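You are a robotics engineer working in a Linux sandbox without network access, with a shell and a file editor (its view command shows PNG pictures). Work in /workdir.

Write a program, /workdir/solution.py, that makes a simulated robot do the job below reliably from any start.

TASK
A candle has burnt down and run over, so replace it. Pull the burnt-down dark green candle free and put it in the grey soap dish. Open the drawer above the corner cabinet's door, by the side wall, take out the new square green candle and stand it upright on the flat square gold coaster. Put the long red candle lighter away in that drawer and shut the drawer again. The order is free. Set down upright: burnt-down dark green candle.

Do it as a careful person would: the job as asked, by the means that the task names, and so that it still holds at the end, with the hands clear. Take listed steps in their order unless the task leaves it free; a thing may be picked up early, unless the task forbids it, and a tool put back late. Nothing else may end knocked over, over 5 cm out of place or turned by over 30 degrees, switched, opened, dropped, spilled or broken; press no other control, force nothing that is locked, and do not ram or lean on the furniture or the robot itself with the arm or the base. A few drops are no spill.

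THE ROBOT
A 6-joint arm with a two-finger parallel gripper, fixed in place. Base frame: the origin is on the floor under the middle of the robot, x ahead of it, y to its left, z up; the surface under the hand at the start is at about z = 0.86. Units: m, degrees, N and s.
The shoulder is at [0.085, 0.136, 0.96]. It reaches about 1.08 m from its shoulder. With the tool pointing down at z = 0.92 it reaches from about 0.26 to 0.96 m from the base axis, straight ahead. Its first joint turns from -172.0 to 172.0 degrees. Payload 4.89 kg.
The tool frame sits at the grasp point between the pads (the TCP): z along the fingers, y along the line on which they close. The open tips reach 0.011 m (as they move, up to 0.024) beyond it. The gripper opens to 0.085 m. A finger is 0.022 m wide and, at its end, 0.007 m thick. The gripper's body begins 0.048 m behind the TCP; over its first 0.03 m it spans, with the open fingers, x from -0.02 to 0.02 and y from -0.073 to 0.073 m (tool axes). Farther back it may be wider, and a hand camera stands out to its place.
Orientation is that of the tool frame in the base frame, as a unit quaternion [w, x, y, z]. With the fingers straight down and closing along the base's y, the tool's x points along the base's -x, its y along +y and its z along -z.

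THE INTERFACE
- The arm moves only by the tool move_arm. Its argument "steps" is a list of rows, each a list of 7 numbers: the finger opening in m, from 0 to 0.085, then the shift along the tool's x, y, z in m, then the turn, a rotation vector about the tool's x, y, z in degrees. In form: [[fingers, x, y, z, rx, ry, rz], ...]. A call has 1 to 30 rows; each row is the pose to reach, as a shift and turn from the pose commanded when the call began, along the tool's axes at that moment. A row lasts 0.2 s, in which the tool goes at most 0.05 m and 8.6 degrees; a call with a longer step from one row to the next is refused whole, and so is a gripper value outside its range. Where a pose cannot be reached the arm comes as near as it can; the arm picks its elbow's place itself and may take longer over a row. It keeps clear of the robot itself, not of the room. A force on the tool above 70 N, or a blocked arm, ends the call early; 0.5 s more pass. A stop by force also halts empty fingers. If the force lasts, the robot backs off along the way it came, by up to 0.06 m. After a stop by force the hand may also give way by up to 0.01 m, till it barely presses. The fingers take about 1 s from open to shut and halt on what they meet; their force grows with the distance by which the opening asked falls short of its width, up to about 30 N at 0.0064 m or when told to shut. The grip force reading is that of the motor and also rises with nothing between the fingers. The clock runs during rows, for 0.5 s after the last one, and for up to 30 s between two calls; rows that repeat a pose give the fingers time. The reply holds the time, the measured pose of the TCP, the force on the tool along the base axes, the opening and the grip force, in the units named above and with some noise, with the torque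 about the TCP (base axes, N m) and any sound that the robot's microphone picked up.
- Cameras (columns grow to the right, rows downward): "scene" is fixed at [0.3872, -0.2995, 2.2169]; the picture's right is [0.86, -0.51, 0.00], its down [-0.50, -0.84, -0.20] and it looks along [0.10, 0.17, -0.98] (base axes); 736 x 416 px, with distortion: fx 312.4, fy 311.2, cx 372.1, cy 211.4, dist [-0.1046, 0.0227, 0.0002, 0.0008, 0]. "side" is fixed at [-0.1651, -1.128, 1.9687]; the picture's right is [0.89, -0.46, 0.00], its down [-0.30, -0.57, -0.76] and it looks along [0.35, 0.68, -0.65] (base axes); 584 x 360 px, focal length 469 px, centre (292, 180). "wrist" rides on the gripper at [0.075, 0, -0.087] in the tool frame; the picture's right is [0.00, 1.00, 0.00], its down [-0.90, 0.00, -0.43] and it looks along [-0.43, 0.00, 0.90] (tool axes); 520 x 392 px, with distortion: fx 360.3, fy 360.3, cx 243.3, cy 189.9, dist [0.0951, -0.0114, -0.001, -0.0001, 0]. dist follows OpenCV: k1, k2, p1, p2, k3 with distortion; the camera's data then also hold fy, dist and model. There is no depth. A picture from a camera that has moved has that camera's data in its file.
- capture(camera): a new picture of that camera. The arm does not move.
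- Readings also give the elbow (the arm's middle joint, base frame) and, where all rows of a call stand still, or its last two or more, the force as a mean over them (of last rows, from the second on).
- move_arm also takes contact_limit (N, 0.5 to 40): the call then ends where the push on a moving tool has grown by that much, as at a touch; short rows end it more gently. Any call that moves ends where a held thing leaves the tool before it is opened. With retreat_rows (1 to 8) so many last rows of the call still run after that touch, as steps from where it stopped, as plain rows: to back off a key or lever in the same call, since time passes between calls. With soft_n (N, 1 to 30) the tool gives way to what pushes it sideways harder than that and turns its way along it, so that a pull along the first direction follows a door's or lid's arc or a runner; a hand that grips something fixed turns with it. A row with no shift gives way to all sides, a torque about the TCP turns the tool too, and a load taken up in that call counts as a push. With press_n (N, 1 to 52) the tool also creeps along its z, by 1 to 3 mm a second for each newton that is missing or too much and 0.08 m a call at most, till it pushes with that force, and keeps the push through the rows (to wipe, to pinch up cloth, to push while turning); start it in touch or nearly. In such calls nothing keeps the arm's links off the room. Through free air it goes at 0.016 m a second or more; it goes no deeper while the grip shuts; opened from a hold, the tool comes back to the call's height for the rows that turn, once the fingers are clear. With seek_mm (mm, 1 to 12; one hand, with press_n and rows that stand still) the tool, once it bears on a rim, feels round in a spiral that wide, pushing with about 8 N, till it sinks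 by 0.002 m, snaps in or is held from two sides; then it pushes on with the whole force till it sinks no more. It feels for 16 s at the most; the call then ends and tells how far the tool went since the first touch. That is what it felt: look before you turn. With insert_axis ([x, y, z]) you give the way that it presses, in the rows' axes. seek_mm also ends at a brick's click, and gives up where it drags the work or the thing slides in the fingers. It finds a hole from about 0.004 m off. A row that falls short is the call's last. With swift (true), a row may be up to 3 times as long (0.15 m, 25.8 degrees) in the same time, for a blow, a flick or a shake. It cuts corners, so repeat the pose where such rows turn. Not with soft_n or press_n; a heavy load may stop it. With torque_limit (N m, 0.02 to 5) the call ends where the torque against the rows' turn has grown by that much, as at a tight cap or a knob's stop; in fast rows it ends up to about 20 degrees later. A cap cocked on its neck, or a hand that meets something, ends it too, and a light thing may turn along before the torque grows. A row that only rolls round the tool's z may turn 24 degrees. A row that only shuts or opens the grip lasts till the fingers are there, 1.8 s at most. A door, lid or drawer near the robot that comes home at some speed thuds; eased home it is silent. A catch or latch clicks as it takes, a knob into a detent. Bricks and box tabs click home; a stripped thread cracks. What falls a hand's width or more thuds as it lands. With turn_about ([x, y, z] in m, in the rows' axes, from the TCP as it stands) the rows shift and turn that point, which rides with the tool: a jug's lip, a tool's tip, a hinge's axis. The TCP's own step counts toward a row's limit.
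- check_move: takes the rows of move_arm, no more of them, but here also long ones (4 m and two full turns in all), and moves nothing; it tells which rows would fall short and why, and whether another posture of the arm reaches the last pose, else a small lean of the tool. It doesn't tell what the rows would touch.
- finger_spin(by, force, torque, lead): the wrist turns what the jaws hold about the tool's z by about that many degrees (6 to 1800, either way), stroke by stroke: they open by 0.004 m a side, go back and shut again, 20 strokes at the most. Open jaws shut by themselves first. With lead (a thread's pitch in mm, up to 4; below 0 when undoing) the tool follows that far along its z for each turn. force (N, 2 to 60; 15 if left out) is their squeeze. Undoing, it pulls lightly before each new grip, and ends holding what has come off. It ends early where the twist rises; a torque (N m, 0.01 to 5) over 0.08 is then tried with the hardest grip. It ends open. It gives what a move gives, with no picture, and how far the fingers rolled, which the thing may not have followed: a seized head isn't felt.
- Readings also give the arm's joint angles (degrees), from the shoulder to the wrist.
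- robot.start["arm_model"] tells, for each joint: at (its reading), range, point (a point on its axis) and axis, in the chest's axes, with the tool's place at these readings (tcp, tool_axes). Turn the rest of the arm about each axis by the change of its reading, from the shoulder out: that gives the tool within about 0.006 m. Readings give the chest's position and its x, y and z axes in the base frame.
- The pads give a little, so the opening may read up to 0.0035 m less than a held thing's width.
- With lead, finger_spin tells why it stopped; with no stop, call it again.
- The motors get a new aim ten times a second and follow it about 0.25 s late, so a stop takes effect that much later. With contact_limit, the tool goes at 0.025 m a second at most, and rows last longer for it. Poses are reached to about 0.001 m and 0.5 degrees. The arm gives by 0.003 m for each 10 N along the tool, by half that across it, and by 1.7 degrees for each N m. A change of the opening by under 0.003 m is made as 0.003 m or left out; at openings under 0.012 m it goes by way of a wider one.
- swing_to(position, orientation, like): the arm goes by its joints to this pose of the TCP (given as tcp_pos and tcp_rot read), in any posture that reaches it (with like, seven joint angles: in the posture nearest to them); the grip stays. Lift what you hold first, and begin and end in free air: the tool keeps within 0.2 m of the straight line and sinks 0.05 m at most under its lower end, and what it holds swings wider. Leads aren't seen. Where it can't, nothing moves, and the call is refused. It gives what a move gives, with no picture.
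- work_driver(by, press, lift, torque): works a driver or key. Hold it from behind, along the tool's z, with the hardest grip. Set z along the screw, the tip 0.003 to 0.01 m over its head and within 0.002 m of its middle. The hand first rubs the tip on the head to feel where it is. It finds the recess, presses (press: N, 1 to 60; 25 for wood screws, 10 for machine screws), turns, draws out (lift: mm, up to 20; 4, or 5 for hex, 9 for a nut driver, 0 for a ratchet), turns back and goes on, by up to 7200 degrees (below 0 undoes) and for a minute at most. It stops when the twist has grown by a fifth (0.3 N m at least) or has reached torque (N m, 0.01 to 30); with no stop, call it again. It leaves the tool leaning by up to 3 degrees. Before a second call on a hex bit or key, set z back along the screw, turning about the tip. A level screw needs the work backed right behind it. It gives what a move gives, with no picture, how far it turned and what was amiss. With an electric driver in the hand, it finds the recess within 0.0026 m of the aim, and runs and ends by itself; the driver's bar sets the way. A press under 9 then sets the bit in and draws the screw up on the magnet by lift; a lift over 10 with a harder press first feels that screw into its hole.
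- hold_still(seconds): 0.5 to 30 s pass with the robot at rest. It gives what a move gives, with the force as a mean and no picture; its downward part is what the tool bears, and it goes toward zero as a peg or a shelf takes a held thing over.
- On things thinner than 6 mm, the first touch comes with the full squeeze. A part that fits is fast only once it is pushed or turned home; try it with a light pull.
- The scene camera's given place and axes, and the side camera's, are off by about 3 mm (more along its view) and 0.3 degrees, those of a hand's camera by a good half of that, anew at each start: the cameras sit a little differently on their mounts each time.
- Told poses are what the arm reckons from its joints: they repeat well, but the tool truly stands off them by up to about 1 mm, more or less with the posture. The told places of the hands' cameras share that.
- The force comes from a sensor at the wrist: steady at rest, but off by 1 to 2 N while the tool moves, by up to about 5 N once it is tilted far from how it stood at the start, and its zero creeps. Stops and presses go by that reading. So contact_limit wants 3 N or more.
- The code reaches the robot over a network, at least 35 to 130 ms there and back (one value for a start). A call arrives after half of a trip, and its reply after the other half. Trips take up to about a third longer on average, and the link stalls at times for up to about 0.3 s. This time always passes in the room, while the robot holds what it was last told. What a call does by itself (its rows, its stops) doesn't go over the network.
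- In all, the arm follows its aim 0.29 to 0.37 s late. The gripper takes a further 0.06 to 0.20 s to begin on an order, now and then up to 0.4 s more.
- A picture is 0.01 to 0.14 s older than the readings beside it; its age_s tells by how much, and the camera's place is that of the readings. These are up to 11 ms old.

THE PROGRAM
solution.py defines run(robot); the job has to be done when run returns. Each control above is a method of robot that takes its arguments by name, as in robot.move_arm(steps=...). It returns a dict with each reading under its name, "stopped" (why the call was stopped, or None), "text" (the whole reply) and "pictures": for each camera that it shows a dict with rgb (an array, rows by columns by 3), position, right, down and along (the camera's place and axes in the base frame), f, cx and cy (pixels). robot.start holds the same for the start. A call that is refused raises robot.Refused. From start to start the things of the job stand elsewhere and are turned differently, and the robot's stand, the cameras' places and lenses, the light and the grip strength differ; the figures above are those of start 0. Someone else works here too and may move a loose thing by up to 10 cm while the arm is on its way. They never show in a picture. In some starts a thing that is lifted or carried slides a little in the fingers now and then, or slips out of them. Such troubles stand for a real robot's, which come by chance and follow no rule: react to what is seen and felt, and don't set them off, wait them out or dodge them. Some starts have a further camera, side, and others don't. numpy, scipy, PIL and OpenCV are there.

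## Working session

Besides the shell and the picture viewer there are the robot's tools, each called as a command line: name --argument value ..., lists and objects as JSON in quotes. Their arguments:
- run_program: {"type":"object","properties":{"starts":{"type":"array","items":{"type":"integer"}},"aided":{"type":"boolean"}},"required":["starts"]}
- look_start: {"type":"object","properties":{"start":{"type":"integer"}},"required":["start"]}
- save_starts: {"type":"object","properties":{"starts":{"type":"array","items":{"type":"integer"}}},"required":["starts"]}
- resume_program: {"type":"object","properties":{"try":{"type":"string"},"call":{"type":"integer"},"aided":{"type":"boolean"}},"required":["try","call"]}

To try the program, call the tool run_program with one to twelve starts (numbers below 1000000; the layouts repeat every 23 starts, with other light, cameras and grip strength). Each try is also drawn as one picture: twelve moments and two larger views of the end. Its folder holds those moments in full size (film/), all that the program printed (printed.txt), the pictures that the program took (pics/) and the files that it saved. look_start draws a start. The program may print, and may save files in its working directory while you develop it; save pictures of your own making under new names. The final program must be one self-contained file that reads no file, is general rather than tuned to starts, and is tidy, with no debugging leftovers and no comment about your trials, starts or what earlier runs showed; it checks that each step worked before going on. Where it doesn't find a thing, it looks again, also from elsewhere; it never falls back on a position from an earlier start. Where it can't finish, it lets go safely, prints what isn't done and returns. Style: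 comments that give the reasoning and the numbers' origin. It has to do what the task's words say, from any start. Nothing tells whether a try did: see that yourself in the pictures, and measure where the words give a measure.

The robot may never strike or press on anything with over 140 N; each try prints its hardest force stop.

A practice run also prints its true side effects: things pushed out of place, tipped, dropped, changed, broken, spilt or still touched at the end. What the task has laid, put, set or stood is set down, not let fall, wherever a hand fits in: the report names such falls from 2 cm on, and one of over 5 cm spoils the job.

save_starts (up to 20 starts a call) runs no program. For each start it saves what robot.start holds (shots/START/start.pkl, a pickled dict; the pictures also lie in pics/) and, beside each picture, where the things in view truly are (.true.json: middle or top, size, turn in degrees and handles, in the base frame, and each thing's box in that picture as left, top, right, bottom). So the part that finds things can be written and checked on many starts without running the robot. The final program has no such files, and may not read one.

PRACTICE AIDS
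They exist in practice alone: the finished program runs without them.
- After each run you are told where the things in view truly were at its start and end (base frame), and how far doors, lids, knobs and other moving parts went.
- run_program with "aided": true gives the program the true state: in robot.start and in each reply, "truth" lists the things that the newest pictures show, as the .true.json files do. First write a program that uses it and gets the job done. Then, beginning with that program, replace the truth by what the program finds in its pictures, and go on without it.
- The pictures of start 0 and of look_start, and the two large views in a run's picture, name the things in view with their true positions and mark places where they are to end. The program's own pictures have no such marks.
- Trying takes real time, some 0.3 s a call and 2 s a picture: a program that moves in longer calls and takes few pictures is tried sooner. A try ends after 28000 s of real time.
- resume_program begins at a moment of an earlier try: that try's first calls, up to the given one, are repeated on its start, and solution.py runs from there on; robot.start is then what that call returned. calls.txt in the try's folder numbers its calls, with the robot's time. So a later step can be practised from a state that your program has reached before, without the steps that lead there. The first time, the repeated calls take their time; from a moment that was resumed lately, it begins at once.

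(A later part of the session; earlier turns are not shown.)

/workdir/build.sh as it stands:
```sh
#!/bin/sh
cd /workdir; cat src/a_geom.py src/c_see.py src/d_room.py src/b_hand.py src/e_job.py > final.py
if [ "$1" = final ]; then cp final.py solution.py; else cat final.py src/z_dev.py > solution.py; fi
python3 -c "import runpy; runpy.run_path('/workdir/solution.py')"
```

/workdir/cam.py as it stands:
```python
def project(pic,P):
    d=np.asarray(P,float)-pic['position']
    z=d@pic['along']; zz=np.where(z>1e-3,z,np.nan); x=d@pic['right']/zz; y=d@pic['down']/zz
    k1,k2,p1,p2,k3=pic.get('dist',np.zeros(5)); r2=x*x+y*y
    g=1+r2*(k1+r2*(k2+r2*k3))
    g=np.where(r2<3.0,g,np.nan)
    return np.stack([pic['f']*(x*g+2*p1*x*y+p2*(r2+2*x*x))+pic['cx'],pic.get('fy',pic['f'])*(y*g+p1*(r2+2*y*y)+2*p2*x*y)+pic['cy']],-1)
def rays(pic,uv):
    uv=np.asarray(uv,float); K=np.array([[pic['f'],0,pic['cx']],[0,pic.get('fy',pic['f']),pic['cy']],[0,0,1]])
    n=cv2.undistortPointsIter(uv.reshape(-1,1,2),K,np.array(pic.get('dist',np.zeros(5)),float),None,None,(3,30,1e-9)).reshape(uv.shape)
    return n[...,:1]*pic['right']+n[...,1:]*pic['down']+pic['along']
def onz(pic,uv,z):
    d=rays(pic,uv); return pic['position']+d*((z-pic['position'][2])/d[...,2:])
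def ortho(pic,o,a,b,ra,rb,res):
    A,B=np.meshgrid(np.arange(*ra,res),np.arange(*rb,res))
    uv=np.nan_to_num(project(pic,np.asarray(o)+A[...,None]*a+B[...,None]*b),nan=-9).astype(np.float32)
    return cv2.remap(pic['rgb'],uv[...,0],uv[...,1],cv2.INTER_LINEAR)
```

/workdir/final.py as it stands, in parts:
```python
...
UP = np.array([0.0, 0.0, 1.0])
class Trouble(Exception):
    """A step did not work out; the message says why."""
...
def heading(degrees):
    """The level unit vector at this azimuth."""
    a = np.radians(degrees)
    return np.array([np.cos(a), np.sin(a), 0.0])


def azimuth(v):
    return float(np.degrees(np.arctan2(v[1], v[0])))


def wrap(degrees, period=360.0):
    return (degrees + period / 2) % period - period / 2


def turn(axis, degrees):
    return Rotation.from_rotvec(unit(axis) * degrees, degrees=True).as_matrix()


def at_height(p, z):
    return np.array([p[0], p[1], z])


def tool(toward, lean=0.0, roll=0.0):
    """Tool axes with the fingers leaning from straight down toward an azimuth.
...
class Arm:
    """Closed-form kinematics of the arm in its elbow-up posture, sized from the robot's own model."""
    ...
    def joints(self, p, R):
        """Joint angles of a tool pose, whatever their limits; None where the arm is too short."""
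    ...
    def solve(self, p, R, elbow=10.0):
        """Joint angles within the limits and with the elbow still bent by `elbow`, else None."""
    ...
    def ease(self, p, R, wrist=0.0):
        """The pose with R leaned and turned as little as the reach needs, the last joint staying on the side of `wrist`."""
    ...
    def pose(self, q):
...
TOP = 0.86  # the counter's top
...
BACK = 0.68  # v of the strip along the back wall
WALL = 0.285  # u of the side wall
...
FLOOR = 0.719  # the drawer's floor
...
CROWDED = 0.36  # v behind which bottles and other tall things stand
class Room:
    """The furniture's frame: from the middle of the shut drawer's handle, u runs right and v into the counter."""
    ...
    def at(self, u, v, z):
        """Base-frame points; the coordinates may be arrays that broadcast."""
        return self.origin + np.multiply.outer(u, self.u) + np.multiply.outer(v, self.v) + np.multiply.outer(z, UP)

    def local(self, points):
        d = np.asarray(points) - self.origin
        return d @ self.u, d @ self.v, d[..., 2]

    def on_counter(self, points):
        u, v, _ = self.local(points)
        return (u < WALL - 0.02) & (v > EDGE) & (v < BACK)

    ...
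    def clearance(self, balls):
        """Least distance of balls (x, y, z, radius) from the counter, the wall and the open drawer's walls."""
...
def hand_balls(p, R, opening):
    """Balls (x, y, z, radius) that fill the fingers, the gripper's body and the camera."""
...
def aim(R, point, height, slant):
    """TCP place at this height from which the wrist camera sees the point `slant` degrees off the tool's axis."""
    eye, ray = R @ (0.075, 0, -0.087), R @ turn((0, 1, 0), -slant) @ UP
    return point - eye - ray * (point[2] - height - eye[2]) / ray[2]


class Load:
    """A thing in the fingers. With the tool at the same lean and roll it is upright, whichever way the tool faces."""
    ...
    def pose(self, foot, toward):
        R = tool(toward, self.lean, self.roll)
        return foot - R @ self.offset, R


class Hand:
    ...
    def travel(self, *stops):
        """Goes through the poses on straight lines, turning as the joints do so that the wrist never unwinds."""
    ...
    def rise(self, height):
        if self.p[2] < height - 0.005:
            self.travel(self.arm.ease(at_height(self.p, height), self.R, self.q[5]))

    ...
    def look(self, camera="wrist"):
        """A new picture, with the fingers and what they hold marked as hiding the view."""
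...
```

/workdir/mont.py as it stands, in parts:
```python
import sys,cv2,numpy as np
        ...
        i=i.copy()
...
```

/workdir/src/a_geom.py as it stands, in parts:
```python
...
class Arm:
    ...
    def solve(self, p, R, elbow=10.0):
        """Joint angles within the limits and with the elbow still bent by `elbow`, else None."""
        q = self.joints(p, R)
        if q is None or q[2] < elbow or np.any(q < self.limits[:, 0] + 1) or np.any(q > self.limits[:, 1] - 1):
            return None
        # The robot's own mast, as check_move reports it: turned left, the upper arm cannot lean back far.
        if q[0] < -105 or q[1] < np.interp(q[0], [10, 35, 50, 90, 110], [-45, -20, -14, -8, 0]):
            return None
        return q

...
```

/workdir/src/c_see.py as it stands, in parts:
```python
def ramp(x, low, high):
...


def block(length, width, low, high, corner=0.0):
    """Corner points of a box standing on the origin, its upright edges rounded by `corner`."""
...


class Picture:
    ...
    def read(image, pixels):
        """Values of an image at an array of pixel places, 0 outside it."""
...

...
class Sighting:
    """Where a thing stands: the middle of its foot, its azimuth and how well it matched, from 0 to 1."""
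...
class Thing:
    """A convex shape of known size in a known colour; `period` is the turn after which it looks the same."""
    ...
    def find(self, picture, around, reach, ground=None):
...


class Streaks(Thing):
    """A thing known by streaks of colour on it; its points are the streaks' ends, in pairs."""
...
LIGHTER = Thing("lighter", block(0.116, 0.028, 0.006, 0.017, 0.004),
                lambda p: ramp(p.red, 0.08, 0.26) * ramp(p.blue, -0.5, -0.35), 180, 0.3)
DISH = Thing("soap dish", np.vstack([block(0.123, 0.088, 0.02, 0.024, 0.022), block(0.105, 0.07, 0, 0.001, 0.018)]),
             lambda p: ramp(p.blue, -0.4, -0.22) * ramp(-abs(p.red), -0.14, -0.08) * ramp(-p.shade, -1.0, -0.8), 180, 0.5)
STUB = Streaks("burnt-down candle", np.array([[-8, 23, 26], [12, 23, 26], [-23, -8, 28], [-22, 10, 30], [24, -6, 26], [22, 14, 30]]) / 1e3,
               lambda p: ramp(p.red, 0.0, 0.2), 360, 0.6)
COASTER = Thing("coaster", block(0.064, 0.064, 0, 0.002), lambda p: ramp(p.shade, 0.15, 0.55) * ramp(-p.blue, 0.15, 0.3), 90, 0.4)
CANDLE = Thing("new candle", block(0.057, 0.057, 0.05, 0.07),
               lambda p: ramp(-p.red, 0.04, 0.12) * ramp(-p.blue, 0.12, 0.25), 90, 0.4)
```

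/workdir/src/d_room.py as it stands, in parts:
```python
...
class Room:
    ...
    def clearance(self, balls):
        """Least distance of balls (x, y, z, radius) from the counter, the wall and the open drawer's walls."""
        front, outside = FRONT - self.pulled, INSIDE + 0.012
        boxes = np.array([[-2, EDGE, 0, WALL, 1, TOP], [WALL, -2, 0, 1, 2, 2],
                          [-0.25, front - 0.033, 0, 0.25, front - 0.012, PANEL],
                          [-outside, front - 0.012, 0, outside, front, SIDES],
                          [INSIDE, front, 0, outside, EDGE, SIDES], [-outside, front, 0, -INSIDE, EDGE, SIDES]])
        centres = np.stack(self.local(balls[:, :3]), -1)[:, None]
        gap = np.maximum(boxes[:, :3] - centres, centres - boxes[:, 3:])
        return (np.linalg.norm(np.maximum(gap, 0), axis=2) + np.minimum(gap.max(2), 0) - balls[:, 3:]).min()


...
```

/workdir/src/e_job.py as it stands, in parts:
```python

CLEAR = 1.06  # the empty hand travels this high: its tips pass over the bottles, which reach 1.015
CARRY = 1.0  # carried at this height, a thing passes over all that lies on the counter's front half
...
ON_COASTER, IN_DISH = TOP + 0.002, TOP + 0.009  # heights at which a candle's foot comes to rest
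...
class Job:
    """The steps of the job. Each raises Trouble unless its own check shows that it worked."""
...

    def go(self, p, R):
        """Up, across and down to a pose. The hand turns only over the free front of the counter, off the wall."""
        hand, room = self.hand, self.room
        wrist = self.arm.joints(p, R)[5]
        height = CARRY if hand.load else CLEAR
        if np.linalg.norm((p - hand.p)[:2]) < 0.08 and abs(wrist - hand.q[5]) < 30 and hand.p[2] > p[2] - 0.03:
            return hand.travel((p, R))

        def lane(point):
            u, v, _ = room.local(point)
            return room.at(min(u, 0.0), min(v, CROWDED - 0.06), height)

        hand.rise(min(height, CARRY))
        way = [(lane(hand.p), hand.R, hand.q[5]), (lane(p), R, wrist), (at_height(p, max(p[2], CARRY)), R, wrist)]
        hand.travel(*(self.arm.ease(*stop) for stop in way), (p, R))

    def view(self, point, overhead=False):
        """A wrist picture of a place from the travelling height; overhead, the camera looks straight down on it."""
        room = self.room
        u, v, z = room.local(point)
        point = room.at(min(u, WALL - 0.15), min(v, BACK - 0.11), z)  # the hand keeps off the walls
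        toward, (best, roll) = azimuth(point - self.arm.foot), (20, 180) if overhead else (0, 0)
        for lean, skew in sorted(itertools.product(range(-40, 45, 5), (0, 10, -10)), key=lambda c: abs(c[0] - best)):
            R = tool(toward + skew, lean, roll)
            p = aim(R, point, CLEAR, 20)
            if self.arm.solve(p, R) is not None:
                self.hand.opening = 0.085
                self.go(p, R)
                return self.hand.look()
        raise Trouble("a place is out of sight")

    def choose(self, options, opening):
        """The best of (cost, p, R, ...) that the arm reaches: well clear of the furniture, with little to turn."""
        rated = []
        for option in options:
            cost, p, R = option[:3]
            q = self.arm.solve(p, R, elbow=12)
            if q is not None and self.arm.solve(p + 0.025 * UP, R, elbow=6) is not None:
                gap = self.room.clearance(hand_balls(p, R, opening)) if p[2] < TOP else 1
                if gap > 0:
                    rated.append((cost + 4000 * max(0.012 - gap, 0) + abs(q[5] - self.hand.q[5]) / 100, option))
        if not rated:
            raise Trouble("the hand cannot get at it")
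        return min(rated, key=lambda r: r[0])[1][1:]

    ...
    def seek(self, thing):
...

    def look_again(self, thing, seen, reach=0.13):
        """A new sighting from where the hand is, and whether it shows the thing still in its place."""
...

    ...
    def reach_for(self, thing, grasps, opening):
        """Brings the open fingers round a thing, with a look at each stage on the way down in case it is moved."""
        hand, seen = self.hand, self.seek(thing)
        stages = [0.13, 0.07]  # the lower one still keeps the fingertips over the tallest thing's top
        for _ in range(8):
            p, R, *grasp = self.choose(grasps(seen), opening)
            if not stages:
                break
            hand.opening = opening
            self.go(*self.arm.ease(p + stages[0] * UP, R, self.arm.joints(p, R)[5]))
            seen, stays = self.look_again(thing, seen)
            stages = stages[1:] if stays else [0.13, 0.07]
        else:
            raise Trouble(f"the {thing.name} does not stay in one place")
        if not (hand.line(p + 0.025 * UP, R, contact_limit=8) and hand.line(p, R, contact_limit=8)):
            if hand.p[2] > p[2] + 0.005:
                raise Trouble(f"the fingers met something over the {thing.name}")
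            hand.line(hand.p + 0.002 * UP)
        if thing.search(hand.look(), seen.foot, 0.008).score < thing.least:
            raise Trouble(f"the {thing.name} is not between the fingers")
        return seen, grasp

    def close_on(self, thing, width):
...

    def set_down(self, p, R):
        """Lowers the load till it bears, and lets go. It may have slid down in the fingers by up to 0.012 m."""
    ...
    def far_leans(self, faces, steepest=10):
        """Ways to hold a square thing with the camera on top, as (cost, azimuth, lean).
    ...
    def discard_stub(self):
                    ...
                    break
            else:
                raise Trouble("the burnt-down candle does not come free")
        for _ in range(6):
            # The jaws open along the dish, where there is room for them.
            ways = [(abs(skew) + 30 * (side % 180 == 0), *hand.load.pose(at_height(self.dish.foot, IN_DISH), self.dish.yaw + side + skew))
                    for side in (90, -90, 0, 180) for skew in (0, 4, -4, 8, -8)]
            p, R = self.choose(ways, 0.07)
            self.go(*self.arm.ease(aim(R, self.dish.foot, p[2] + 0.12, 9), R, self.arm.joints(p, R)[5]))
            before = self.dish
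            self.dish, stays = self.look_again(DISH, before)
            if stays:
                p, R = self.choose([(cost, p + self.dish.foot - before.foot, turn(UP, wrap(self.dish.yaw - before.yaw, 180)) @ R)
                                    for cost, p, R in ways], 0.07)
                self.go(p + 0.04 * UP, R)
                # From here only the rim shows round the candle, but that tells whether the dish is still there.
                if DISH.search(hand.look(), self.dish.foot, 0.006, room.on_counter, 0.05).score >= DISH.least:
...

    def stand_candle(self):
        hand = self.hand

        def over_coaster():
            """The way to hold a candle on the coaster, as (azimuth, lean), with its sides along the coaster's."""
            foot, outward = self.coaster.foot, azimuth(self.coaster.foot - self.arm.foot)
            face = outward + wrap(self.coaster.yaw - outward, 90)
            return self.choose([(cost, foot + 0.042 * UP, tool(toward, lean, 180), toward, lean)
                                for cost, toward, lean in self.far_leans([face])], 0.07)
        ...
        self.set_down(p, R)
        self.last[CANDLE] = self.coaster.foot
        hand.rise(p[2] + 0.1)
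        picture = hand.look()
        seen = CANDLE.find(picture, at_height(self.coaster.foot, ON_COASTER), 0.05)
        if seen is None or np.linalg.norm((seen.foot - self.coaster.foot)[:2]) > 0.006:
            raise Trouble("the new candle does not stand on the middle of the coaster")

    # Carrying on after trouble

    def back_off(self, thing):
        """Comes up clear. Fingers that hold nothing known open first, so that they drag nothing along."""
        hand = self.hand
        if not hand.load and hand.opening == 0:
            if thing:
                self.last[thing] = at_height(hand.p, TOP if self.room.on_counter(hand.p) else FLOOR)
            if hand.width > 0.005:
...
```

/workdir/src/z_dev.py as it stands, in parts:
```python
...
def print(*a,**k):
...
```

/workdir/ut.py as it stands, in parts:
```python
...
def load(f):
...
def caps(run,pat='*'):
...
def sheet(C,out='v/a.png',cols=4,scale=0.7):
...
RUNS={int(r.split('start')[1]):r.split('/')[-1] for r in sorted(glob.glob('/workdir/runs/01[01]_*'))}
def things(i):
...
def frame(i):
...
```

```bash
cd /workdir && python3 - <<'E'
def sub(f,a,b,n=1):
    s=open(f).read(); assert s.count(a)>=1,(f,a); open(f,'w').write(s.replace(a,b,n))
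sub('src/c_see.py','lambda p: ramp(p.shade, 0.15, 0.55) * ramp(-p.blue, 0.15, 0.3), 90, 0.4)','lambda p: ramp(p.shade, 0, 0.22) * ramp(-p.blue, 0.2, 0.35), 90, 0.55)')
J='src/e_job.py'
s=open(J).read()
def cut(a,b,new):
    global s
    i=s.index(a); j=s.index(b,i) if b else len(s); s=s[:i]+new+s[j:]
cut('CLEAR = 1.06','PULL =','''CLEAR = 1.07  # at this height the fingertips and what they hold pass over the bottles, which reach 1.015
CARRY = 1.0  # over the counter's front half, where nothing is tall, a thing is carried lower
''')
cut('    def go(self','    def view(','''    def go(self, p, R):
        """Up, across and down to a pose. The hand turns only over the free front of the counter, off the wall."""
        hand, room = self.hand, self.room
        wrist = self.arm.joints(p, R)[5]

        def way_out(point):
            u, v, z = room.local(point)
            height = CARRY if hand.load and v < CROWDED else CLEAR
            return [at_height(point, max(z, height)), room.at(min(u, 0.0), min(v, CROWDED - 0.06), height)]

        if np.linalg.norm((p - hand.p)[:2]) < 0.1 and abs(wrist - hand.q[5]) < 30:
            leave, arrive = ([at_height(point, max(p[2], hand.p[2]))] for point in (hand.p, p))
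        else:
            leave, arrive = way_out(hand.p), way_out(p)[::-1]
        hand.travel(*(self.arm.ease(point, hand.R, hand.q[5]) for point in leave),
                    *(self.arm.ease(point, R, wrist) for point in arrive), (p, R))

    def go_near(self, point, p, R):
        """To a point on the way to the pose p, R, with the tool as near to R as the reach allows there."""
        self.go(*self.arm.ease(point, R, self.arm.joints(p, R)[5]))

''')
s=s.replace('abs(q[5] - self.hand.q[5]) / 100','abs(q[5] - self.hand.q[5]) / 15')
cut('        stages = [0.13, 0.07]  #','        else:\n            raise Trouble(f"the {thing.name} does not stay','''        stages = [0.13, 0.07]  # the lower one still keeps the fingertips over the tallest thing's top
        for _ in range(8):
            p, R, *grasp = self.choose(grasps(seen), opening)
            if not stages and abs(self.arm.joints(p, R)[5] - hand.q[5]) < 15:
                break
            hand.opening = opening
            self.go_near(p + (stages or [0.07])[0] * UP, p, R)
            seen, stays = self.look_again(thing, seen)
            stages = stages[1:] if stays else [0.13, 0.07]
''')
s=s.replace("self.go(*self.arm.ease(aim(R, self.dish.foot, p[2] + 0.12, 9), R, self.arm.joints(p, R)[5]))","self.go_near(aim(R, self.dish.foot, p[2] + 0.12, 9), p, R)")
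cut('    def stand_candle(','    # Carrying on','''    def over_coaster(self):
        """How the hand can hold a candle over the coaster, sides along its sides, as (p, R, azimuth, lean)."""
        foot, outward = self.coaster.foot, azimuth(self.coaster.foot - self.arm.foot)
        face = outward + wrap(self.coaster.yaw - outward, 90)
        return self.choose([(cost, foot + 0.06 * UP, tool(toward, lean, 180), toward, lean)
                            for cost, toward, lean in self.far_leans([face])], 0.07)

    def take_candle(self):
        hand = self.hand
        if COASTER not in self.last:
            # Look at the bare coaster as the candle will be looked at, so that the camera's own error cancels.
            self.last[COASTER] = self.coaster.foot
            self.coaster = self.seek(COASTER)
            p, R, _, _ = self.over_coaster()
            self.go_near(p + 0.06 * UP, p, R)
            self.coaster, _ = self.look_again(COASTER, self.coaster)
        lean = self.over_coaster()[3]

        def grasps(seen):  # just over its middle, or higher where the drawer's walls are near; leaning as on the coaster
            for toward, skew, high in itertools.product(seen.yaw + np.arange(0, 360, 90), (0, 6, -6), (0, 0.01, 0.02)):
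                p = seen.foot + (0.04 + high) * UP - 0.003 * heading(toward)
                yield abs(skew) + 400 * high, p, tool(toward + skew, lean, 180)

        seen, _ = self.reach_for(CANDLE, grasps, 0.08)
        self.close_on(CANDLE, 0.06)
        body = seen.foot + block(0.06, 0.06, -0.003, 0.07) @ turn(UP, azimuth(hand.R[:, 1])).T
        hand.load = Load(hand, seen.foot, body, lean, 180)

    def stand_candle(self):
        hand = self.hand
        if not hand.load:
            self.take_candle()
        for _ in range(4):
            p, R = hand.load.pose(at_height(self.coaster.foot, ON_COASTER), self.over_coaster()[2])
            self.go_near(aim(R, self.coaster.foot, CLEAR, 12), p, R)
            now, stays = self.look_again(COASTER, self.coaster)
            if stays:
                break
            self.coaster = now
        self.go(p + 0.025 * UP, R)
        self.set_down(p, R)
        self.last[CANDLE] = self.coaster.foot
        hand.rise(p[2] + 0.08)
        seen = CANDLE.find(hand.look(), at_height(self.coaster.foot, ON_COASTER), 0.05)
        if seen is None or np.linalg.norm((seen.foot - self.coaster.foot)[:2]) > 0.007:
            raise Trouble("the new candle does not stand on the middle of the coaster")

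''')
open(J,'w').write(s)
E
./build.sh final
cat > mock2.py <<'E'
# kinematic stand-in with ideal sight: checks reach and clearances of whole runs
import sys,pickle,os,traceback
exec(open('/workdir/ut.py').read()); cv2.setNumThreads(1)
G={}; exec(open('/workdir/final.py').read(),G); globals().update({k:v for k,v in G.items() if k not in ('__builtins__','run')})
CYL={'spray':(-0.69,0.54,0.06,1.13),'jar':(-0.48,0.457,0.04,0.93),'mouth':(-0.285,0.477,0.022,0.98),'soap':(-0.233,0.46,0.035,1.015),'oil':(-0.165,0.452,0.032,0.982),'sdish':(-0.16,0.317,0.043,0.89),'tube':(-0.227,0.585,0.035,1.01),'brush':(-0.256,0.636,0.04,1.06),'dryer':(0.1,0.37,0.07,0.935)}
class Sim:
    class Refused(Exception): pass
    def __init__(s,i,rng):
        s.start=pickle.load(open(f'/workdir/shots/{i}/start.pkl','rb')); s.r=dict(s.start); s.arm=Arm(s.start)
        o,u,v=frame(i); s.room=R=Room(azimuth(v),o); T=things(i); s.held=None; s.worst={}; s.log=[]
        d,l=T['soap dish'],T['candle lighter']
        def jig(): return heading(rng.uniform(0,360))*rng.uniform(0,0.1)*JIG
        def keep(p): u,v,z=R.local(p); return R.at(u,np.clip(v,0.06,0.26),TOP)
        s.cu,s.cv=rng.uniform(0.03,0.175),rng.uniform(0.125,0.22)
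        s.T={DISH:[keep(d['centre']+jig()),d['yaw']],LIGHTER:[keep(np.array(l['centre'])-0.053*heading(l['yaw'])+jig()),l['yaw']],STUB:[R.at(-0.083,0.567,TOP),R.inward-126],COASTER:[R.at(-0.084,0.568,TOP),R.inward-36],CANDLE:[R.at(s.cu,s.cv-0.4,FLOOR),rng.uniform(0,90)]}
        w,x,y,z=s.start['tcp_rot']; s.p=np.array(s.start['tcp_pos']); s.R=Rotation.from_quat([x,y,z,w]).as_matrix(); s.w=0.085; s.q=s.arm.joints(s.p,s.R)
    def check(s):
        B=hand_balls(s.p,s.R,s.w); q=s.q; a=s.arm; out,side=heading(q[0]),heading(q[0]+90)
        e=a.foot+a.upper*(np.sin(np.radians(q[1]))*out+np.cos(np.radians(q[1]))*UP); w1=e+a.fore*(np.sin(np.radians(q[1]+q[2]))*out+np.cos(np.radians(q[1]+q[2]))*UP); w3=s.p-a.hand*s.R[:,2]
        links=[(*x,0.045) for A,C in ((e,w1),(w1,w1+a.offset*side),(w1+a.offset*side,w3),(w3,w3-0.05*s.R[:,2])) for x in np.linspace(A,C,8)]
        parts={'hand':B,'arm':np.array(links)}
        if s.job.hand.load: parts['load']=np.column_stack([s.p+s.job.hand.load.body@s.R.T,0*s.job.hand.load.body[:,0]])
        f=sys._getframe(); step='?'
        while f:
            if f.f_code.co_name in ('survey','move_drawer','stow_lighter','discard_stub','stand_candle','park'): step=f.f_code.co_name
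            f=f.f_back
        for n,B in parts.items():
            u,v,z=s.room.local(B[:,:3]); G_={}
            for c,(cu,cv,r,top) in CYL.items():
                dr=np.hypot(u-cu,v-cv)-r; dz=z-top; G_[c]=(np.hypot(np.maximum(dr,0),np.maximum(dz,0))+np.minimum(np.maximum(dr,dz),0)-B[:,3]).min()
            G_['wall']=(WALL-u-B[:,3]).min(); G_['back']=(BACK+0.02-v-B[:,3]).min()
            s.room.pulled=s.job.room.pulled if s.job.room else 0
            if n=='arm' or (step!='move_drawer' and z.min()<TOP-0.004): G_['furn']=s.room.clearance(B)
            for c,g in G_.items():
                if g<s.worst.get((n,c),(1,))[0]: s.worst[n,c]=(round(g,3),step,np.round(s.room.local(s.p),3).tolist())
    def move_arm(s,steps,**k):
        p0,R0=s.p,s.R; assert len(steps)<=30; stop=None; job=s.job
        for r in steps:
            p=p0+R0@r[1:4]; R=R0@Rotation.from_rotvec(r[4:],degrees=True).as_matrix()
            assert np.linalg.norm(p-s.p)<0.05 and np.degrees(Rotation.from_matrix(s.R.T@R).magnitude())<8.6,(p,s.p)
            q=s.arm.solve(p,R,2)
            if q is None: s.log.append(f'UNREACH {np.round(s.room.local(p),3)} {s.arm.joints(p,R) is not None and s.arm.joints(p,R).round()}'); q=s.q
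            if np.abs(q-s.q).max()>40: s.log.append(f'JUMP {s.q.round()} {q.round()}')
            s.p,s.R,s.q=p,R,q
            if r[0]: 
                if s.held in s.T: s.T[s.held]=[at_height(s.p+s.R@s.off,TOP if s.room.on_counter(s.p) else FLOOR),azimuth(s.R@s.dir)]
                s.w,s.held=r[0],None
            elif s.held is None:
                s.held=min((LIGHTER,STUB,CANDLE),key=lambda t:np.linalg.norm(s.T[t][0]-s.p))
                if np.linalg.norm(s.T[s.held][0]-s.p)>0.07: s.held='bar'; s.w=0.011
                else: s.w={LIGHTER:0.028}.get(s.held,0.061); s.off=s.R.T@(s.T[s.held][0]-s.p); s.dir=s.R.T@heading(s.T[s.held][1]); s.log.append(f'{s.held.name[:4]} lean {np.degrees(np.arccos(-s.R[2,2])):.0f}') if s.held is not LIGHTER else 0
            s.check()
            if 'contact_limit' in k and s.held:
                if s.held=='bar': stop='touch' if s.room.local(s.p)[1]>0 else None
                elif (s.p+s.R@s.off)[2]<({STUB:IN_DISH,CANDLE:ON_COASTER}.get(s.held,FLOOR)): stop='touch'
                if stop: break
        x,y,z,w=Rotation.from_matrix(s.R).as_quat(); q=s.q
        s.r.update(tcp_pos=list(s.p),tcp_rot=[w,x,y,z],gripper_width=s.w,stopped=stop,time=s.r['time']+0.2*len(steps)+0.5); s.r['joint angles']=[q[0],q[1],0,*q[2:]]
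        return dict(s.r)
    def capture(s,camera): return dict(pictures={camera:s.start['pictures']['wrist']})
class Dummy:
    def __init__(s,*a): s.clear=np.ones((9,9),np.float32)
    def outline(s,p): return np.zeros((3,2))
def search(t,pic,around,reach,ground=None,part=0):
    f,y=S.T[t]; ok=np.linalg.norm((f-around)[:2])<reach+0.002 and abs(f[2]-around[2])<0.05
    return Sighting(at_height(f,around[2]),y%t.period,1.0*ok)
Thing.search=Streaks.search=search; Thing.refine=lambda t,p,r:r
G.update(Picture=Dummy,find_counter=lambda p:Room(S.room.inward,S.room.at(S.room.local(np.zeros(3))[0],0,0)),find_wall=lambda p,r:r.local(S.room.at(WALL,0,0))[0],refit_edge=lambda p,r:Room(r.inward,r.origin),find_handle=lambda p,r:0.0,dark_lumps=lambda p,r:[S.T[STUB][0]],free_strip=lambda p,r:-0.095)
i0=Job.__init__
def init(j,r): i0(j,r); S.job=j
Job.__init__=init; G['print']=lambda *a:S.log.append(' '.join(map(str,a)))
JIG=float(sys.argv[2]); W={}
for i in eval(sys.argv[1]):
    S=Sim(i,np.random.default_rng(i+int(JIG*1000)))
    try: G['run'](S)
    except Exception: S.log.append(traceback.format_exc()[-500:])
    print(i,round(S.r['time']),round(S.cu,3),round(S.cv,3),S.log[:7],{k:v for k,v in S.worst.items() if v[0]<0.008})
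    for k,v in S.worst.items():
        if v[0]<W.get(k,(0.04,))[0]: W[k]=(*v,i)
for k,v in W.items(): print(k,v)
E
time python3 mock2.py "range(23)" 0 2>&1 | sed 's/np.float64//g' | cut -c1-400
```

```text
0 143 0.122 0.151 ['burn lean 10', 'new  lean 10'] {('arm', 'furn'): ((-0.003), 'move_drawer', [0.0, -0.034, 0.756])}
1 142 0.104 0.215 ['burn lean 18', 'new  lean 22'] {('hand', 'oil'): ((0.007), 'discard_stub', [-0.09, 0.557, 0.886]), ('arm', 'furn'): ((-0.025), 'move_drawer', [-0.0, -0.034, 0.756])}
2 141 0.068 0.153 ['burn lean 14', 'new  lean 18'] {('arm', 'furn'): ((-0.012), 'move_drawer', [-0.0, -0.034, 0.756])}
3 181 0.042 0.147 ['burn lean 30', 'new  lean 38'] {('hand', 'oil'): ((-0.013), 'discard_stub', [-0.092, 0.554, 0.892]), ('arm', 'soap'): ((0.006), 'stand_candle', [-0.086, 0.566, 0.902]), ('arm', 'furn'): ((-0.046), 'move_drawer', [0.0, -0.015, 0.756])}
4 161 0.167 0.174 ['burn lean 22', 'new  lean 28'] {('hand', 'oil'): ((0.002), 'discard_stub', [-0.091, 0.556, 0.892]), ('arm', 'furn'): ((-0.036), 'move_drawer', [-0.0, -0.015, 0.756])}
5 141 0.147 0.202 ['burn lean 14', 'new  lean 18'] {('arm', 'wall'): ((0.003), 'stand_candle', [0.15, -0.199, 0.998]), ('arm', 'furn'): ((-0.012), 'move_drawer', [0.0, -0.034, 0.756])}
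6 182 0.108 0.158 ['burn lean 30', 'new  lean 38'] {('hand', 'oil'): ((-0.013), 'discard_stub', [-0.092, 0.554, 0.892]), ('arm', 'soap'): ((0.006), 'stand_candle', [-0.086, 0.566, 0.902]), ('arm', 'furn'): ((-0.046), 'move_drawer', [0.0, -0.015, 0.756])}
7 144 0.121 0.21 ['burn lean 10', 'new  lean 10'] {('arm', 'furn'): ((-0.003), 'move_drawer', [0.0, -0.034, 0.756])}
8 156 0.077 0.219 ['burn lean 22', 'new  lean 28'] {('hand', 'oil'): ((0.002), 'discard_stub', [-0.091, 0.556, 0.892]), ('arm', 'furn'): ((-0.036), 'move_drawer', [-0.0, -0.015, 0.756])}
9 195 0.156 0.152 ['burn lean 16', 'new  lean 20'] {('arm', 'furn'): ((-0.034), 'move_drawer', [0.0, -0.015, 0.756])}
10 156 0.169 0.145 ['burn lean 22', 'new  lean 28'] {('hand', 'oil'): ((0.002), 'discard_stub', [-0.091, 0.556, 0.892]), ('arm', 'furn'): ((-0.036), 'move_drawer', [-0.0, -0.015, 0.756]), ('hand', 'furn'): ((0.007), 'stand_candle', [0.166, -0.256, 0.779])}
11 147 0.049 0.172 ['burn lean 12', 'new  lean 16'] {('arm', 'furn'): ((-0.023), 'move_drawer', [-0.0, -0.034, 0.756])}
12 148 0.066 0.215 ['burn lean 22', 'new  lean 28'] {('hand', 'oil'): ((0.002), 'discard_stub', [-0.091, 0.556, 0.892]), ('arm', 'furn'): ((-0.036), 'move_drawer', [-0.0, -0.015, 0.756])}
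13 144 0.155 0.206 ['burn lean 22', 'new  lean 28'] {('hand', 'oil'): ((0.002), 'discard_stub', [-0.091, 0.556, 0.892]), ('arm', 'furn'): ((-0.036), 'move_drawer', [-0.0, -0.015, 0.756])}
14 146 0.15 0.159 ['burn lean 10', 'new  lean 10'] {('arm', 'furn'): ((-0.003), 'move_drawer', [-0.0, -0.034, 0.756])}
15 181 0.13 0.203 ['burn lean 30', 'new  lean 38'] {('hand', 'oil'): ((-0.013), 'discard_stub', [-0.092, 0.554, 0.892]), ('arm', 'soap'): ((0.006), 'stand_candle', [-0.086, 0.566, 0.902]), ('arm', 'furn'): ((-0.046), 'move_drawer', [-0.0, -0.015, 0.756])}
16 187 0.112 0.166 ['burn lean 30', 'new  lean 38'] {('hand', 'oil'): ((-0.013), 'discard_stub', [-0.092, 0.554, 0.892]), ('arm', 'soap'): ((0.006), 'stand_candle', [-0.086, 0.566, 0.902]), ('arm', 'furn'): ((-0.046), 'move_drawer', [-0.0, -0.015, 0.756])}
17 150 0.153 0.14 ['burn lean 10', 'new  lean 10'] {('arm', 'furn'): ((-0.003), 'move_drawer', [-0.0, -0.034, 0.756])}
18 140 0.088 0.193 ['burn lean 14', 'new  lean 18'] {('arm', 'furn'): ((-0.012), 'move_drawer', [-0.0, -0.034, 0.756])}
19 145 0.091 0.213 ['burn lean 20', 'new  lean 24'] {('hand', 'oil'): ((0.003), 'discard_stub', [-0.091, 0.557, 0.886]), ('arm', 'furn'): ((-0.024), 'move_drawer', [0.0, -0.034, 0.756])}
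20 124 0.071 0.169 ['UNREACH [-0.027 -0.462  0.799] [-106.   29.  120.  106.   47.  -68.]', 'burn lean 10', 'new  lean 12', 'trying again: a place is out of reach', 'trying again: a place is out of reach', 'trying again: a place is out of reach', 'trying again: a place is out of reach'] {}
21 135 0.143 0.183 ['UNREACH [-0.027 -0.462  0.799] [-106.   29.  120.  106.   47.  -68.]', 'burn lean 10', 'new  lean 12', 'trying again: a place is out of reach', 'trying again: a place is out of reach', 'trying again: a place is out of reach', 'trying again: a place is out of reach'] {}
22 152 0.083 0.144 ['burn lean 10', 'new  lean 10'] {('arm', 'furn'): ((-0.003), 'move_drawer', [-0.0, -0.034, 0.756])}
('hand', 'oil') ((-0.013), 'discard_stub', [-0.092, 0.554, 0.892], 3)
('hand', 'tube') ((0.019), 'discard_stub', [-0.092, 0.554, 0.934], 3)
('arm', 'furn') ((-0.046), 'move_drawer', [0.0, -0.015, 0.756], 3)
('hand', 'furn') ((0.007), 'stand_candle', [0.166, -0.256, 0.779], 10)
('arm', 'soap') ((0.006), 'stand_candle', [-0.086, 0.566, 0.902], 3)
('arm', 'wall') ((0.003), 'stand_candle', [0.15, -0.199, 0.998], 5)
('load', 'soap') ((0.012), 'stand_candle', [-0.18, 0.435, 1.07], 3)
('hand', 'soap') ((0.017), 'stand_candle', [-0.086, 0.566, 0.902], 3)
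('arm', 'oil') ((0.029), 'stand_candle', [-0.086, 0.566, 0.902], 3)
('load', 'furn') ((0.008), 'stand_candle', [0.164, -0.228, 0.799], 4)
('hand', 'wall') ((0.01), 'stand_candle', [0.15, -0.199, 0.998], 5)
('load', 'oil') ((0.025), 'stand_candle', [-0.136, 0.383, 1.07], 10)
real	7m22.082s
user	7m8.715s
sys	0m0.265s
```

```bash
cd /workdir && python3 - <<'E'
exec(open('/workdir/ut.py').read())
for i in (3,6,15,16):
    for c in caps(RUNS[i]):
        if any(k in c['file'] for k in ('stub4','candleput','candledown','coaster')):
            o,u,v=frame(i); d=c['p']-o; print(i,c['file'][-26:],round(np.degrees(np.arccos(-c['R'][2,2]))),np.round([d@u,d@v,d[2]],3))
    break
print([c['file'].split('_')[-1] for c in caps(RUNS[3])])
E
sed -n 290,298p aided_v1.py; sed -n 326,352p aided_v1.py; ls runs/$(ls runs | grep "01[01]_start3$")/film
```

```text
3 rt3/cap020_wrist_stub4.pkl 33 [-0.087  0.563  0.89 ]
3 3/cap028_wrist_coaster.pkl 35 [-0.101  0.55   1.033]
['start.pkl', 'park.pkl', 'handle1.pkl', 'handle2.pkl', 'drawer1.pkl', 'open.pkl', 'drawer2.pkl', 'lighter.pkl', 'lighter.pkl', 'lighter.pkl', 'lighter.pkl', 'lighterheld.pkl', 'lighterheld.pkl', 'lighterheld.pkl', 'lighterput.pkl', 'lighterput.pkl', 'stub1.pkl', 'stub2.pkl', 'stub3.pkl', 'stub4.pkl', 'stubheld.pkl', 'stubheld.pkl', 'dish.pkl', 'dish.pkl', 'dish.pkl', 'stubput.pkl', 'stubput.pkl', 'coaster.pkl', 'new.pkl', 'new.pkl', 'new.pkl', 'new.pkl', 'newheld.pkl', 'newheld.pkl', 'newheld.pkl', 'newput.pkl', 'newput.pkl', 'newput.pkl', 'newput.pkl', 'end.pkl']
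        print('retry lighter',room.local(t['centre']),t['tilt'])
    # burnt candle
    t=truth(T0,'burnt-down candle'); face0=t['yaw']+90
    for attempt in range(3):
        face=face0+wrap(t['yaw']-face0,90); c=at_height(t['centre'],0.89)-0.005*heading(face)
        ga,lean=far_grasp(arm,c,face); R=tool(ga,lean,180); side=np.sign(arm.joints(c,R)[5]); NOTE('far',ga,lean)
        def over(p): return ease(arm,p,R,side)
        gate=room.at(-0.07,0.3,1.05)
        h.travel((at_height(h.p,1.05),h.R),over(gate))
    goal=at_height(co['centre'],0.862+0.04)-0.003*heading(face)
    ga,lean=far_grasp(arm,goal,face); R=tool(ga,lean,180); side=np.sign(arm.joints(goal,R)[5]); NOTE('far',ga,lean)
    h.travel(over(gate),over(goal+0.13*UP-0.02*heading(ga))); h.look('wrist','coaster'); show('candle coaster')
    h.travel(over(gate))
    t=new
    for attempt in range(3):
        for k in range(4):
            opts=[]
            for a in t['yaw']+np.arange(0,360,90):
                Rn=tool(a,lean,180); p=np.array(t['centre'])+0.005*UP-0.003*heading(a); q=arm.solve(p,Rn); q2=arm.solve(p+0.2*UP,Rn)
                if q is not None and q2 is not None: opts.append((min(room.clearance(p,Rn,0.075),0.015)-abs(q[5]-side*175)*1e-5,a,p,Rn,room.clearance(p,Rn,0.075)))
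            NOTE([(round(o[1]),round(o[4],4)) for o in opts])
            _,a,p,Rn,_=max(opts,key=lambda o:o[0])
            if k==0: h.travel(ease(arm,at_height(p,1.0),Rn))
            else: h.travel((p+0.11*UP,Rn))
            h.look('wrist','new'); t1=show('new square candle')
            same=np.linalg.norm(np.array(t1['centre'])-t['centre'])<0.004; t=t1
            if k and same: break
        h.opening=0.08; h.line(p+0.06*UP,Rn); h.look('wrist','new'); show('new square candle'); h.line(p,Rn,contact_limit=8); h.look('wrist','new'); show('new square candle'); h.grip(0); h.look('wrist','newheld'); show('new square candle')
        h.line(at_height(p,0.98),Rn); h.look('wrist','newheld'); show('new square candle')
        if not lost(): h.travel(over(at_height(gate,1.0)),over(goal+0.1*UP-0.02*heading(ga)))
        if not lost(): h.travel(over(goal+0.06*UP-0.04*heading(ga))); h.look('wrist','newheld'); show('new square candle'); show('candle coaster')
        if not lost(): h.line(goal+0.025*UP,R)
        if not lost(): h.line(goal+0.012*UP,R)
        if not lost(): h.line(goal-0.008*UP,R,step=0.0015,contact_limit=4)
        h.grip(0.08); h.look('wrist','newput'); h.line(*over(h.p+0.1*UP-0.02*heading(ga))); h.opening=0.085; h.look('wrist','newput'); show('new square candle'); show('candle coaster')
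        h.look('scene','newput'); t=T('new square candle')
00_0s.png
01_10s.png
02_28s.png
03_53s.png
04_69s.png
05_87s.png
06_104s.png
07_119s.png
08_143s.png
09_174s.png
10_198s.png
11_208s.png
```

```bash
cd /workdir && python3 - <<'E'
def sub(f,a,b,n=1):
    s=open(f).read(); assert s.count(a)>=1,(f,a); open(f,'w').write(s.replace(a,b,n))
sub('src/a_geom.py','q[0] < -105','q[0] < -120')
sub('src/d_room.py','[WALL, -2, 0, 1, 2, 2]','[WALL - 0.035, -2, 0, 1, 2, 2]')
sub('src/d_room.py','''the wall and the open drawer's walls."""''','''the wall with its switch and the open drawer."""''')
J='src/e_job.py'
s=open(J).read()
def cut(a,b,new):
    global s
    i=s.index(a); j=s.index(b,i) if b else len(s); s=s[:i]+new+s[j:]
cut('''        for _ in range(4):
            p, R = hand.load.pose(at_height(self.coaster.foot''','        self.go(p + 0.025 * UP, R)','''        p, R = hand.load.pose(at_height(self.coaster.foot, ON_COASTER), self.over_coaster()[2])
''')
s=s.replace("foot + 0.06 * UP, tool(toward, lean, 180), toward, lean)","foot + 0.06 * UP - 0.006 * heading(toward), tool(toward, lean, 180), toward, lean)")
s=s.replace("(0.04 + high) * UP - 0.003 * heading(toward)","(0.04 + high) * UP - 0.006 * heading(toward)")
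open(J,'w').write(s)
sub('mock2.py',"s.room.pulled=s.job.room.pulled if s.job.room else 0","s.room.pulled=-s.room.local(s.p)[1] if s.held=='bar' else s.job.room.pulled if s.job.room else 0")
E
./build.sh
```

```text
(no output)
```

run_program --starts '[3,20,9]'

```text
start 3: the program ran to its end; ended at 288 s after 115 calls; force stops 0; side effects: none; picture: runs/033_start3/film.png
truly, at the start (base frame, m): burnt-down candle middle [1.009, 0.412, 0.894], turned -81.0 degrees; soap dish middle [0.578, 0.303, 0.872], turned -87.0 degrees; corner cabinet drawer middle [0.887, 0.173, 0.737], slid to 0.0 (shut 0.0, open 0.615); candle coaster middle [1.008, 0.414, 0.861], turned -81.0 degrees; candle lighter middle [0.282, 0.52, 0.87], turned -157.0 degrees; vanity light switch middle [0.732, -0.378, 1.175], turned to 25.0 degrees (shut -25.0, open 25.0)
truly, at the end (base frame, m): burnt-down candle middle [0.577, 0.3, 0.901], turned -87.0 degrees; soap dish middle [0.578, 0.303, 0.872], turned -87.0 degrees; corner cabinet drawer middle [0.887, 0.173, 0.737], slid to -0.0 (shut 0.0, open 0.615); new square candle middle [1.01, 0.412, 0.897], turned -81.0 degrees; candle coaster middle [1.008, 0.414, 0.861], turned -81.0 degrees; candle lighter middle [0.846, 0.207, 0.729], turned 135.0 degrees; vanity light switch middle [0.732, -0.378, 1.175], turned to 25.0 degrees (shut -25.0, open 25.0)
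truly, parts that move: corner cabinet drawer slides from 0 (shut) to 615 (open) mm: 0 at the start, 0 to 399.5 on the way, -0 at the end; vanity light switch turns from -25 (shut) to 25 (open) degrees: 25 at the start, 25 to 25 on the way, 25 at the end; corner cabinet door turns from 0 (shut) to 108 (open) degrees: 0 at the start, 0 to 0 on the way, 0 at the end; lighter button slides from 0 (shut) to 5 (open) mm: -0 at the start, -0 to -0 on the way, -0 at the end; top vanity drawer slides from 0 (shut) to 615 (open) mm: 0 at the start, 0 to 0 on the way, 0 at the end; spray bottle trigger turns from 0 (shut) to 20 (open) degrees: -0 at the start, -0 to -0 on the way, -0 at the end; lighter safety slide slides from 0 (shut) to 10 (open) mm: 0 at the start, 0 to 0 on the way, 0 at the end; second vanity drawer slides from 0 (shut) to 615 (open) mm: 0 at the start, 0 to 0 on the way, 0 at the end
50.3 trying again: the lighter is not between the fingers

start 20: the program ran to its end; ended at 230 s after 106 calls; force stops 0; side effects: none; picture: runs/033_start20/film.png
truly, at the start (base frame, m): burnt-down candle middle [0.938, 0.342, 0.894], turned -81.0 degrees; soap dish middle [0.563, 0.04, 0.872], turned -75.0 degrees; corner cabinet drawer middle [0.817, 0.103, 0.737], slid to 0.0 (shut 0.0, open 0.615); candle coaster middle [0.938, 0.343, 0.861], turned -81.0 degrees; candle lighter middle [0.283, 0.49, 0.87], turned -166.0 degrees
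truly, at the end (base frame, m): burnt-down candle middle [0.566, 0.039, 0.901], turned -75.0 degrees; soap dish middle [0.563, 0.04, 0.872], turned -75.0 degrees; corner cabinet drawer middle [0.817, 0.103, 0.737], slid to 0.0 (shut 0.0, open 0.615); new square candle middle [0.934, 0.341, 0.897], turned 7.0 degrees; candle coaster middle [0.938, 0.343, 0.861], turned -81.0 degrees; candle lighter middle [0.768, 0.142, 0.729], turned 135.0 degrees
truly, parts that move: corner cabinet drawer slides from 0 (shut) to 615 (open) mm: 0 at the start, 0 to 398.4 on the way, 0 at the end; corner cabinet door turns from 0 (shut) to 108 (open) degrees: 0 at the start, 0 to 0 on the way, 0 at the end; lighter button slides from 0 (shut) to 5 (open) mm: -0 at the start, -0 to -0 on the way, -0 at the end; spray bottle trigger turns from 0 (shut) to 20 (open) degrees: -0 at the start, -0 to -0 on the way, -0 at the end; top vanity drawer slides from 0 (shut) to 615 (open) mm: 0 at the start, 0 to 0 on the way, 0 at the end; lighter safety slide slides from 0 (shut) to 10 (open) mm: 0 at the start, 0 to 0 on the way, 0 at the end; soap pump slides from 0 (shut) to 9 (open) mm: -0 at the start, -0 to -0 on the way, -0 at the end
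202.9 trying again: a move was refused: row 1 steps farther than a row can; nothing moved

start 9: the program ran to its end; ended at 248 s after 104 calls; force stops 0; side effects: none; picture: runs/033_start9/film.png
truly, at the start (base frame, m): burnt-down candle middle [0.422, 0.905, 0.894], turned -36.0 degrees; soap dish middle [-0.009, 0.494, 0.872], turned -149.0 degrees; corner cabinet drawer middle [0.505, 0.65, 0.737], slid to 0.0 (shut 0.0, open 0.615); candle coaster middle [0.421, 0.906, 0.861], turned -36.0 degrees; candle lighter middle [0.22, 0.538, 0.87], turned 7.0 degrees; lighter safety slide middle [0.151, 0.529, 0.882], slid to 0.0 (shut 0.0, open 0.01); lighter button middle [0.201, 0.535, 0.884], slid to -0.0 (shut 0.0, open 0.005); plastic scraper middle [0.185, 0.644, 0.867], turned 4.0 degrees; candle lid middle [0.025, 0.795, 0.923], turned 0.0 degrees; soap pump middle [0.272, 0.797, 1.003], slid to -0.0 (shut 0.0, open 0.009); mouthwash cap middle [0.22, 0.815, 0.97], turned -40.0 degrees; jar candle middle [0.025, 0.795, 0.893], turned 0.0 degrees; candle snuffer middle [-0.14, 0.713, 0.877], turned 178.0 degrees; small dish middle [0.345, 0.655, 0.875], turned 0.0 degrees; mouthwash bottle middle [0.22, 0.815, 0.918], turned -40.0 degrees; bath oil cap middle [0.341, 0.789, 0.975], turned -35.0 degrees
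truly, at the end (base frame, m): burnt-down candle middle [-0.009, 0.494, 0.901], turned -148.0 degrees; soap dish middle [-0.009, 0.494, 0.872], turned -149.0 degrees; corner cabinet drawer middle [0.505, 0.65, 0.737], slid to -0.0 (shut 0.0, open 0.615); new square candle middle [0.422, 0.907, 0.897], turned 51.0 degrees; candle coaster middle [0.421, 0.906, 0.861], turned -36.0 degrees; candle lighter middle [0.555, 0.646, 0.729], turned 0.0 degrees; vanity light switch middle [0.785, 0.15, 1.175], turned to 25.0 degrees (shut -25.0, open 25.0)
truly, parts that move: corner cabinet drawer slides from 0 (shut) to 615 (open) mm: 0 at the start, 0 to 397.3 on the way, -0 at the end; lighter safety slide slides from 0 (shut) to 10 (open) mm: 0 at the start, 0 to 0 on the way, 0 at the end; lighter button slides from 0 (shut) to 5 (open) mm: -0 at the start, -0 to -0 on the way, -0 at the end; soap pump slides from 0 (shut) to 9 (open) mm: -0 at the start, -0 to -0 on the way, -0 at the end; vanity light switch turns from -25 (shut) to 25 (open) degrees: 25 at the start, 25 to 25 on the way, 25 at the end; corner cabinet door turns from 0 (shut) to 108 (open) degrees: 0 at the start, 0 to 0 on the way, 0 at the end; top vanity drawer slides from 0 (shut) to 615 (open) mm: 0 at the start, 0 to 0 on the way, 0 at the end; spray bottle trigger turns from 0 (shut) to 20 (open) degrees: -0 at the start, -0 to -0 on the way, -0 at the end
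```

```bash
cd /workdir && grep -B14 -A3 PRINT runs/033_start3/log.txt | cut -c1-170; echo; grep -B8 -A12 PRINT runs/033_start20/log.txt | cut -c1-250; python3 - <<'E'
exec(open('/workdir/ut.py').read())
C=caps('033_start3')
sheet(C[4:12],cols=4,scale=0.6)
E
```

```text
  go_near t 42.2 uvz [-0.6499  0.1748  1.0171] q [ 50.  15.  91. 106.  90.  28.] F [-0.1, 0.1, 1.0] w 0.0501 g 0.0
look 6 wrist stow_lighter-look_again
    search lighter [-0.6524  0.177   0.86  ] -20.6 0.75
    search lighter [-0.6503  0.1749  0.719 ] -44.6 0.0
    refine lighter [-0.6535  0.1732  0.86  ] -21.9 0.75
  go_near t 45.0 uvz [-0.6539  0.173   0.9575] q [ 51.  18.  97. 115.  90.  28.] F [-0.1, 0.4, -0.4] w 0.0501 g 0.1
look 7 wrist stow_lighter-look_again
    search lighter [-0.6535  0.1732  0.86  ] -20.6 0.74
    search lighter [-0.6535  0.1732  0.719 ] -44.6 0.0
    refine lighter [-0.6536  0.1725  0.86  ] -21.8 0.74
  reach_for t 48.5 uvz [-0.653   0.1727  0.9122] q [ 50.  21. 101. 122.  90.  27.] F [0.1, -0.1, -0.2] w 0.0501 g 0.0
  reach_for t 50.3 uvz [-0.6544  0.1725  0.8864] q [ 51.  23. 102. 124.  90.  28.] F [-0.1, 0.0, 0.5] w 0.0501 g 0.0
look 8 wrist stow_lighter-reach_for
    search lighter [-0.6536  0.1725  0.86  ] -44.6 0.0
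PRINT trying again: the lighter is not between the fingers
  back_off t 52.2 uvz [-0.6543  0.1723  1.0003] q [ 51.  16.  93. 109.  90.  28.] F [0.2, -0.7, -0.4] w 0.0501 g 0.0
  view t 55.1 uvz [-0.6428  0.1417  1.0701] q [ 50.   9.  91. 100.  90. -13.] F [0.2, -0.6, 0.1] w 0.0848 g 0.0
look 9 wrist stow_lighter-view

  move_drawer t 188.4 uvz [-0.0118 -0.4248  0.7752] q [-102.   31.  123.  114.   45.  -64.] F [1.5, 3.0, -0.4] w 0.0449 g 0.0
  move_drawer t 190.6 uvz [-0.     -0.3978  0.7554] q [-99.  34. 125. 121.  43. -61.] F [1.6, 3.4, -0.6] w 0.0449 g 0.1
  move_drawer t 192.6 uvz [ 0.0003 -0.3968  0.7568] q [-99.  34. 126. 121.  43. -60.] F [4.2, 5.4, 6.0] w 0.0112 g 41.6
  move_drawer t 196.8 uvz [-0.0003 -0.0845  0.7567] q [-62.  46. 142. 201.  34.   1.] F [-0.7, -2.2, 9.3] w 0.0112 g 41.6 out of reach, approached as far as the arm can: row 17 (row 17: the arm would meet the robot's body; short by 0.009 m and 0.0 de
  move_drawer t 198.2 uvz [-0.0003 -0.0838  0.7566] q [-62.  46. 142. 200.  34.   1.] F [0.1, -1.9, 10.0] w 0.0112 g 41.9 out of reach, approached as far as the arm can: row 3 (row 3: the arm would meet the robot's body; short by 0.004 m and 0.0 degr
  move_drawer t 199.2 uvz [-0.0005 -0.0831  0.7563] q [-62.  46. 142. 200.  34.   1.] F [-0.2, -1.7, 10.7] w 0.0112 g 42.0 out of reach, approached as far as the arm can: row 1 (row 1: the arm would meet the robot's body; short by 0.046 m and 0.0 deg
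  move_drawer t 201.5 uvz [-0.0005 -0.0831  0.7563] q [-62.  46. 142. 200.  34.   1.] F [1.6, 3.1, -0.5] w 0.0449 g 0.2
  move_drawer t 202.9 uvz [-0.029  -0.1432  0.7964] q [-74.  30. 149. 172.  33. -21.] F [1.7, 3.2, -1.0] w 0.0449 g 0.1
PRINT trying again: a move was refused: row 1 steps farther than a row can; nothing moved
  back_off t 205.0 uvz [-0.0278 -0.1425  1.0002] q [-73. -12. 139. 121.  33. -21.] F [1.7, 3.3, -0.7] w 0.0449 g 0.0
  move_drawer t 208.1 uvz [-0.0295 -0.1841  1.0002] q [-49. -11. 124. 124.  89.  -4.] F [0.3, 1.1, -0.1] w 0.0449 g 0.1
  move_drawer t 210.8 uvz [-0.0312 -0.1541  0.8047] q [-75.  26. 149. 165.  33. -25.] F [1.2, 3.0, -0.1] w 0.0449 g 0.1
  move_drawer t 212.0 uvz [-0.0123 -0.1102  0.7751] q [-67.  39. 145. 188.  33.  -9.] F [1.8, 2.8, -0.3] w 0.0449 g 0.0
  move_drawer t 214.2 uvz [ 0.0006 -0.0835  0.7553] q [-62.  46. 142. 198.  33.  -1.] F [1.6, 2.8, -0.4] w 0.0449 g 0.1
  move_drawer t 216.1 uvz [ 0.0002 -0.0834  0.7562] q [-62.  46. 142. 198.  33.  -0.] F [4.7, 5.2, 1.7] w 0.0112 g 41.7
  move_drawer t 217.7 uvz [ 0.0004 -0.0166  0.7561] q [-52.  50. 138. 214.  37.  18.] F [0.0, 0.3, 3.2] w 0.0112 g 41.7
  move_drawer t 221.5 uvz [0.0001 0.0009 0.7562] q [-49.  51. 136. 216.  38.  22.] F [1.6, 2.6, -0.5] w 0.0112 g 41.4 heard: click stopped in row 16: the force on the tool changed by as much as was asked; the commanded pose now lies on the row's line
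  move_drawer t 223.0 uvz [0.0004 0.0007 0.7552] q [-49.  51. 136. 216.  38.  21.] F [1.9, 3.2, -0.5] w 0.0449 g 0.1
  move_drawer t 224.4 uvz [-0.0274 -0.0605  0.7981] q [-60.  38. 147. 200.  34.   4.] F [2.0, 3.6, -0.8] w 0.0449 g 0.1
  park t 229.6 uvz [-0.049  -0.1601  1.1008] q [-45. -11. 106.  95.  90. -40.] F [-0.1, 0.5, -0.5] w 0.0449 g 0.0
```

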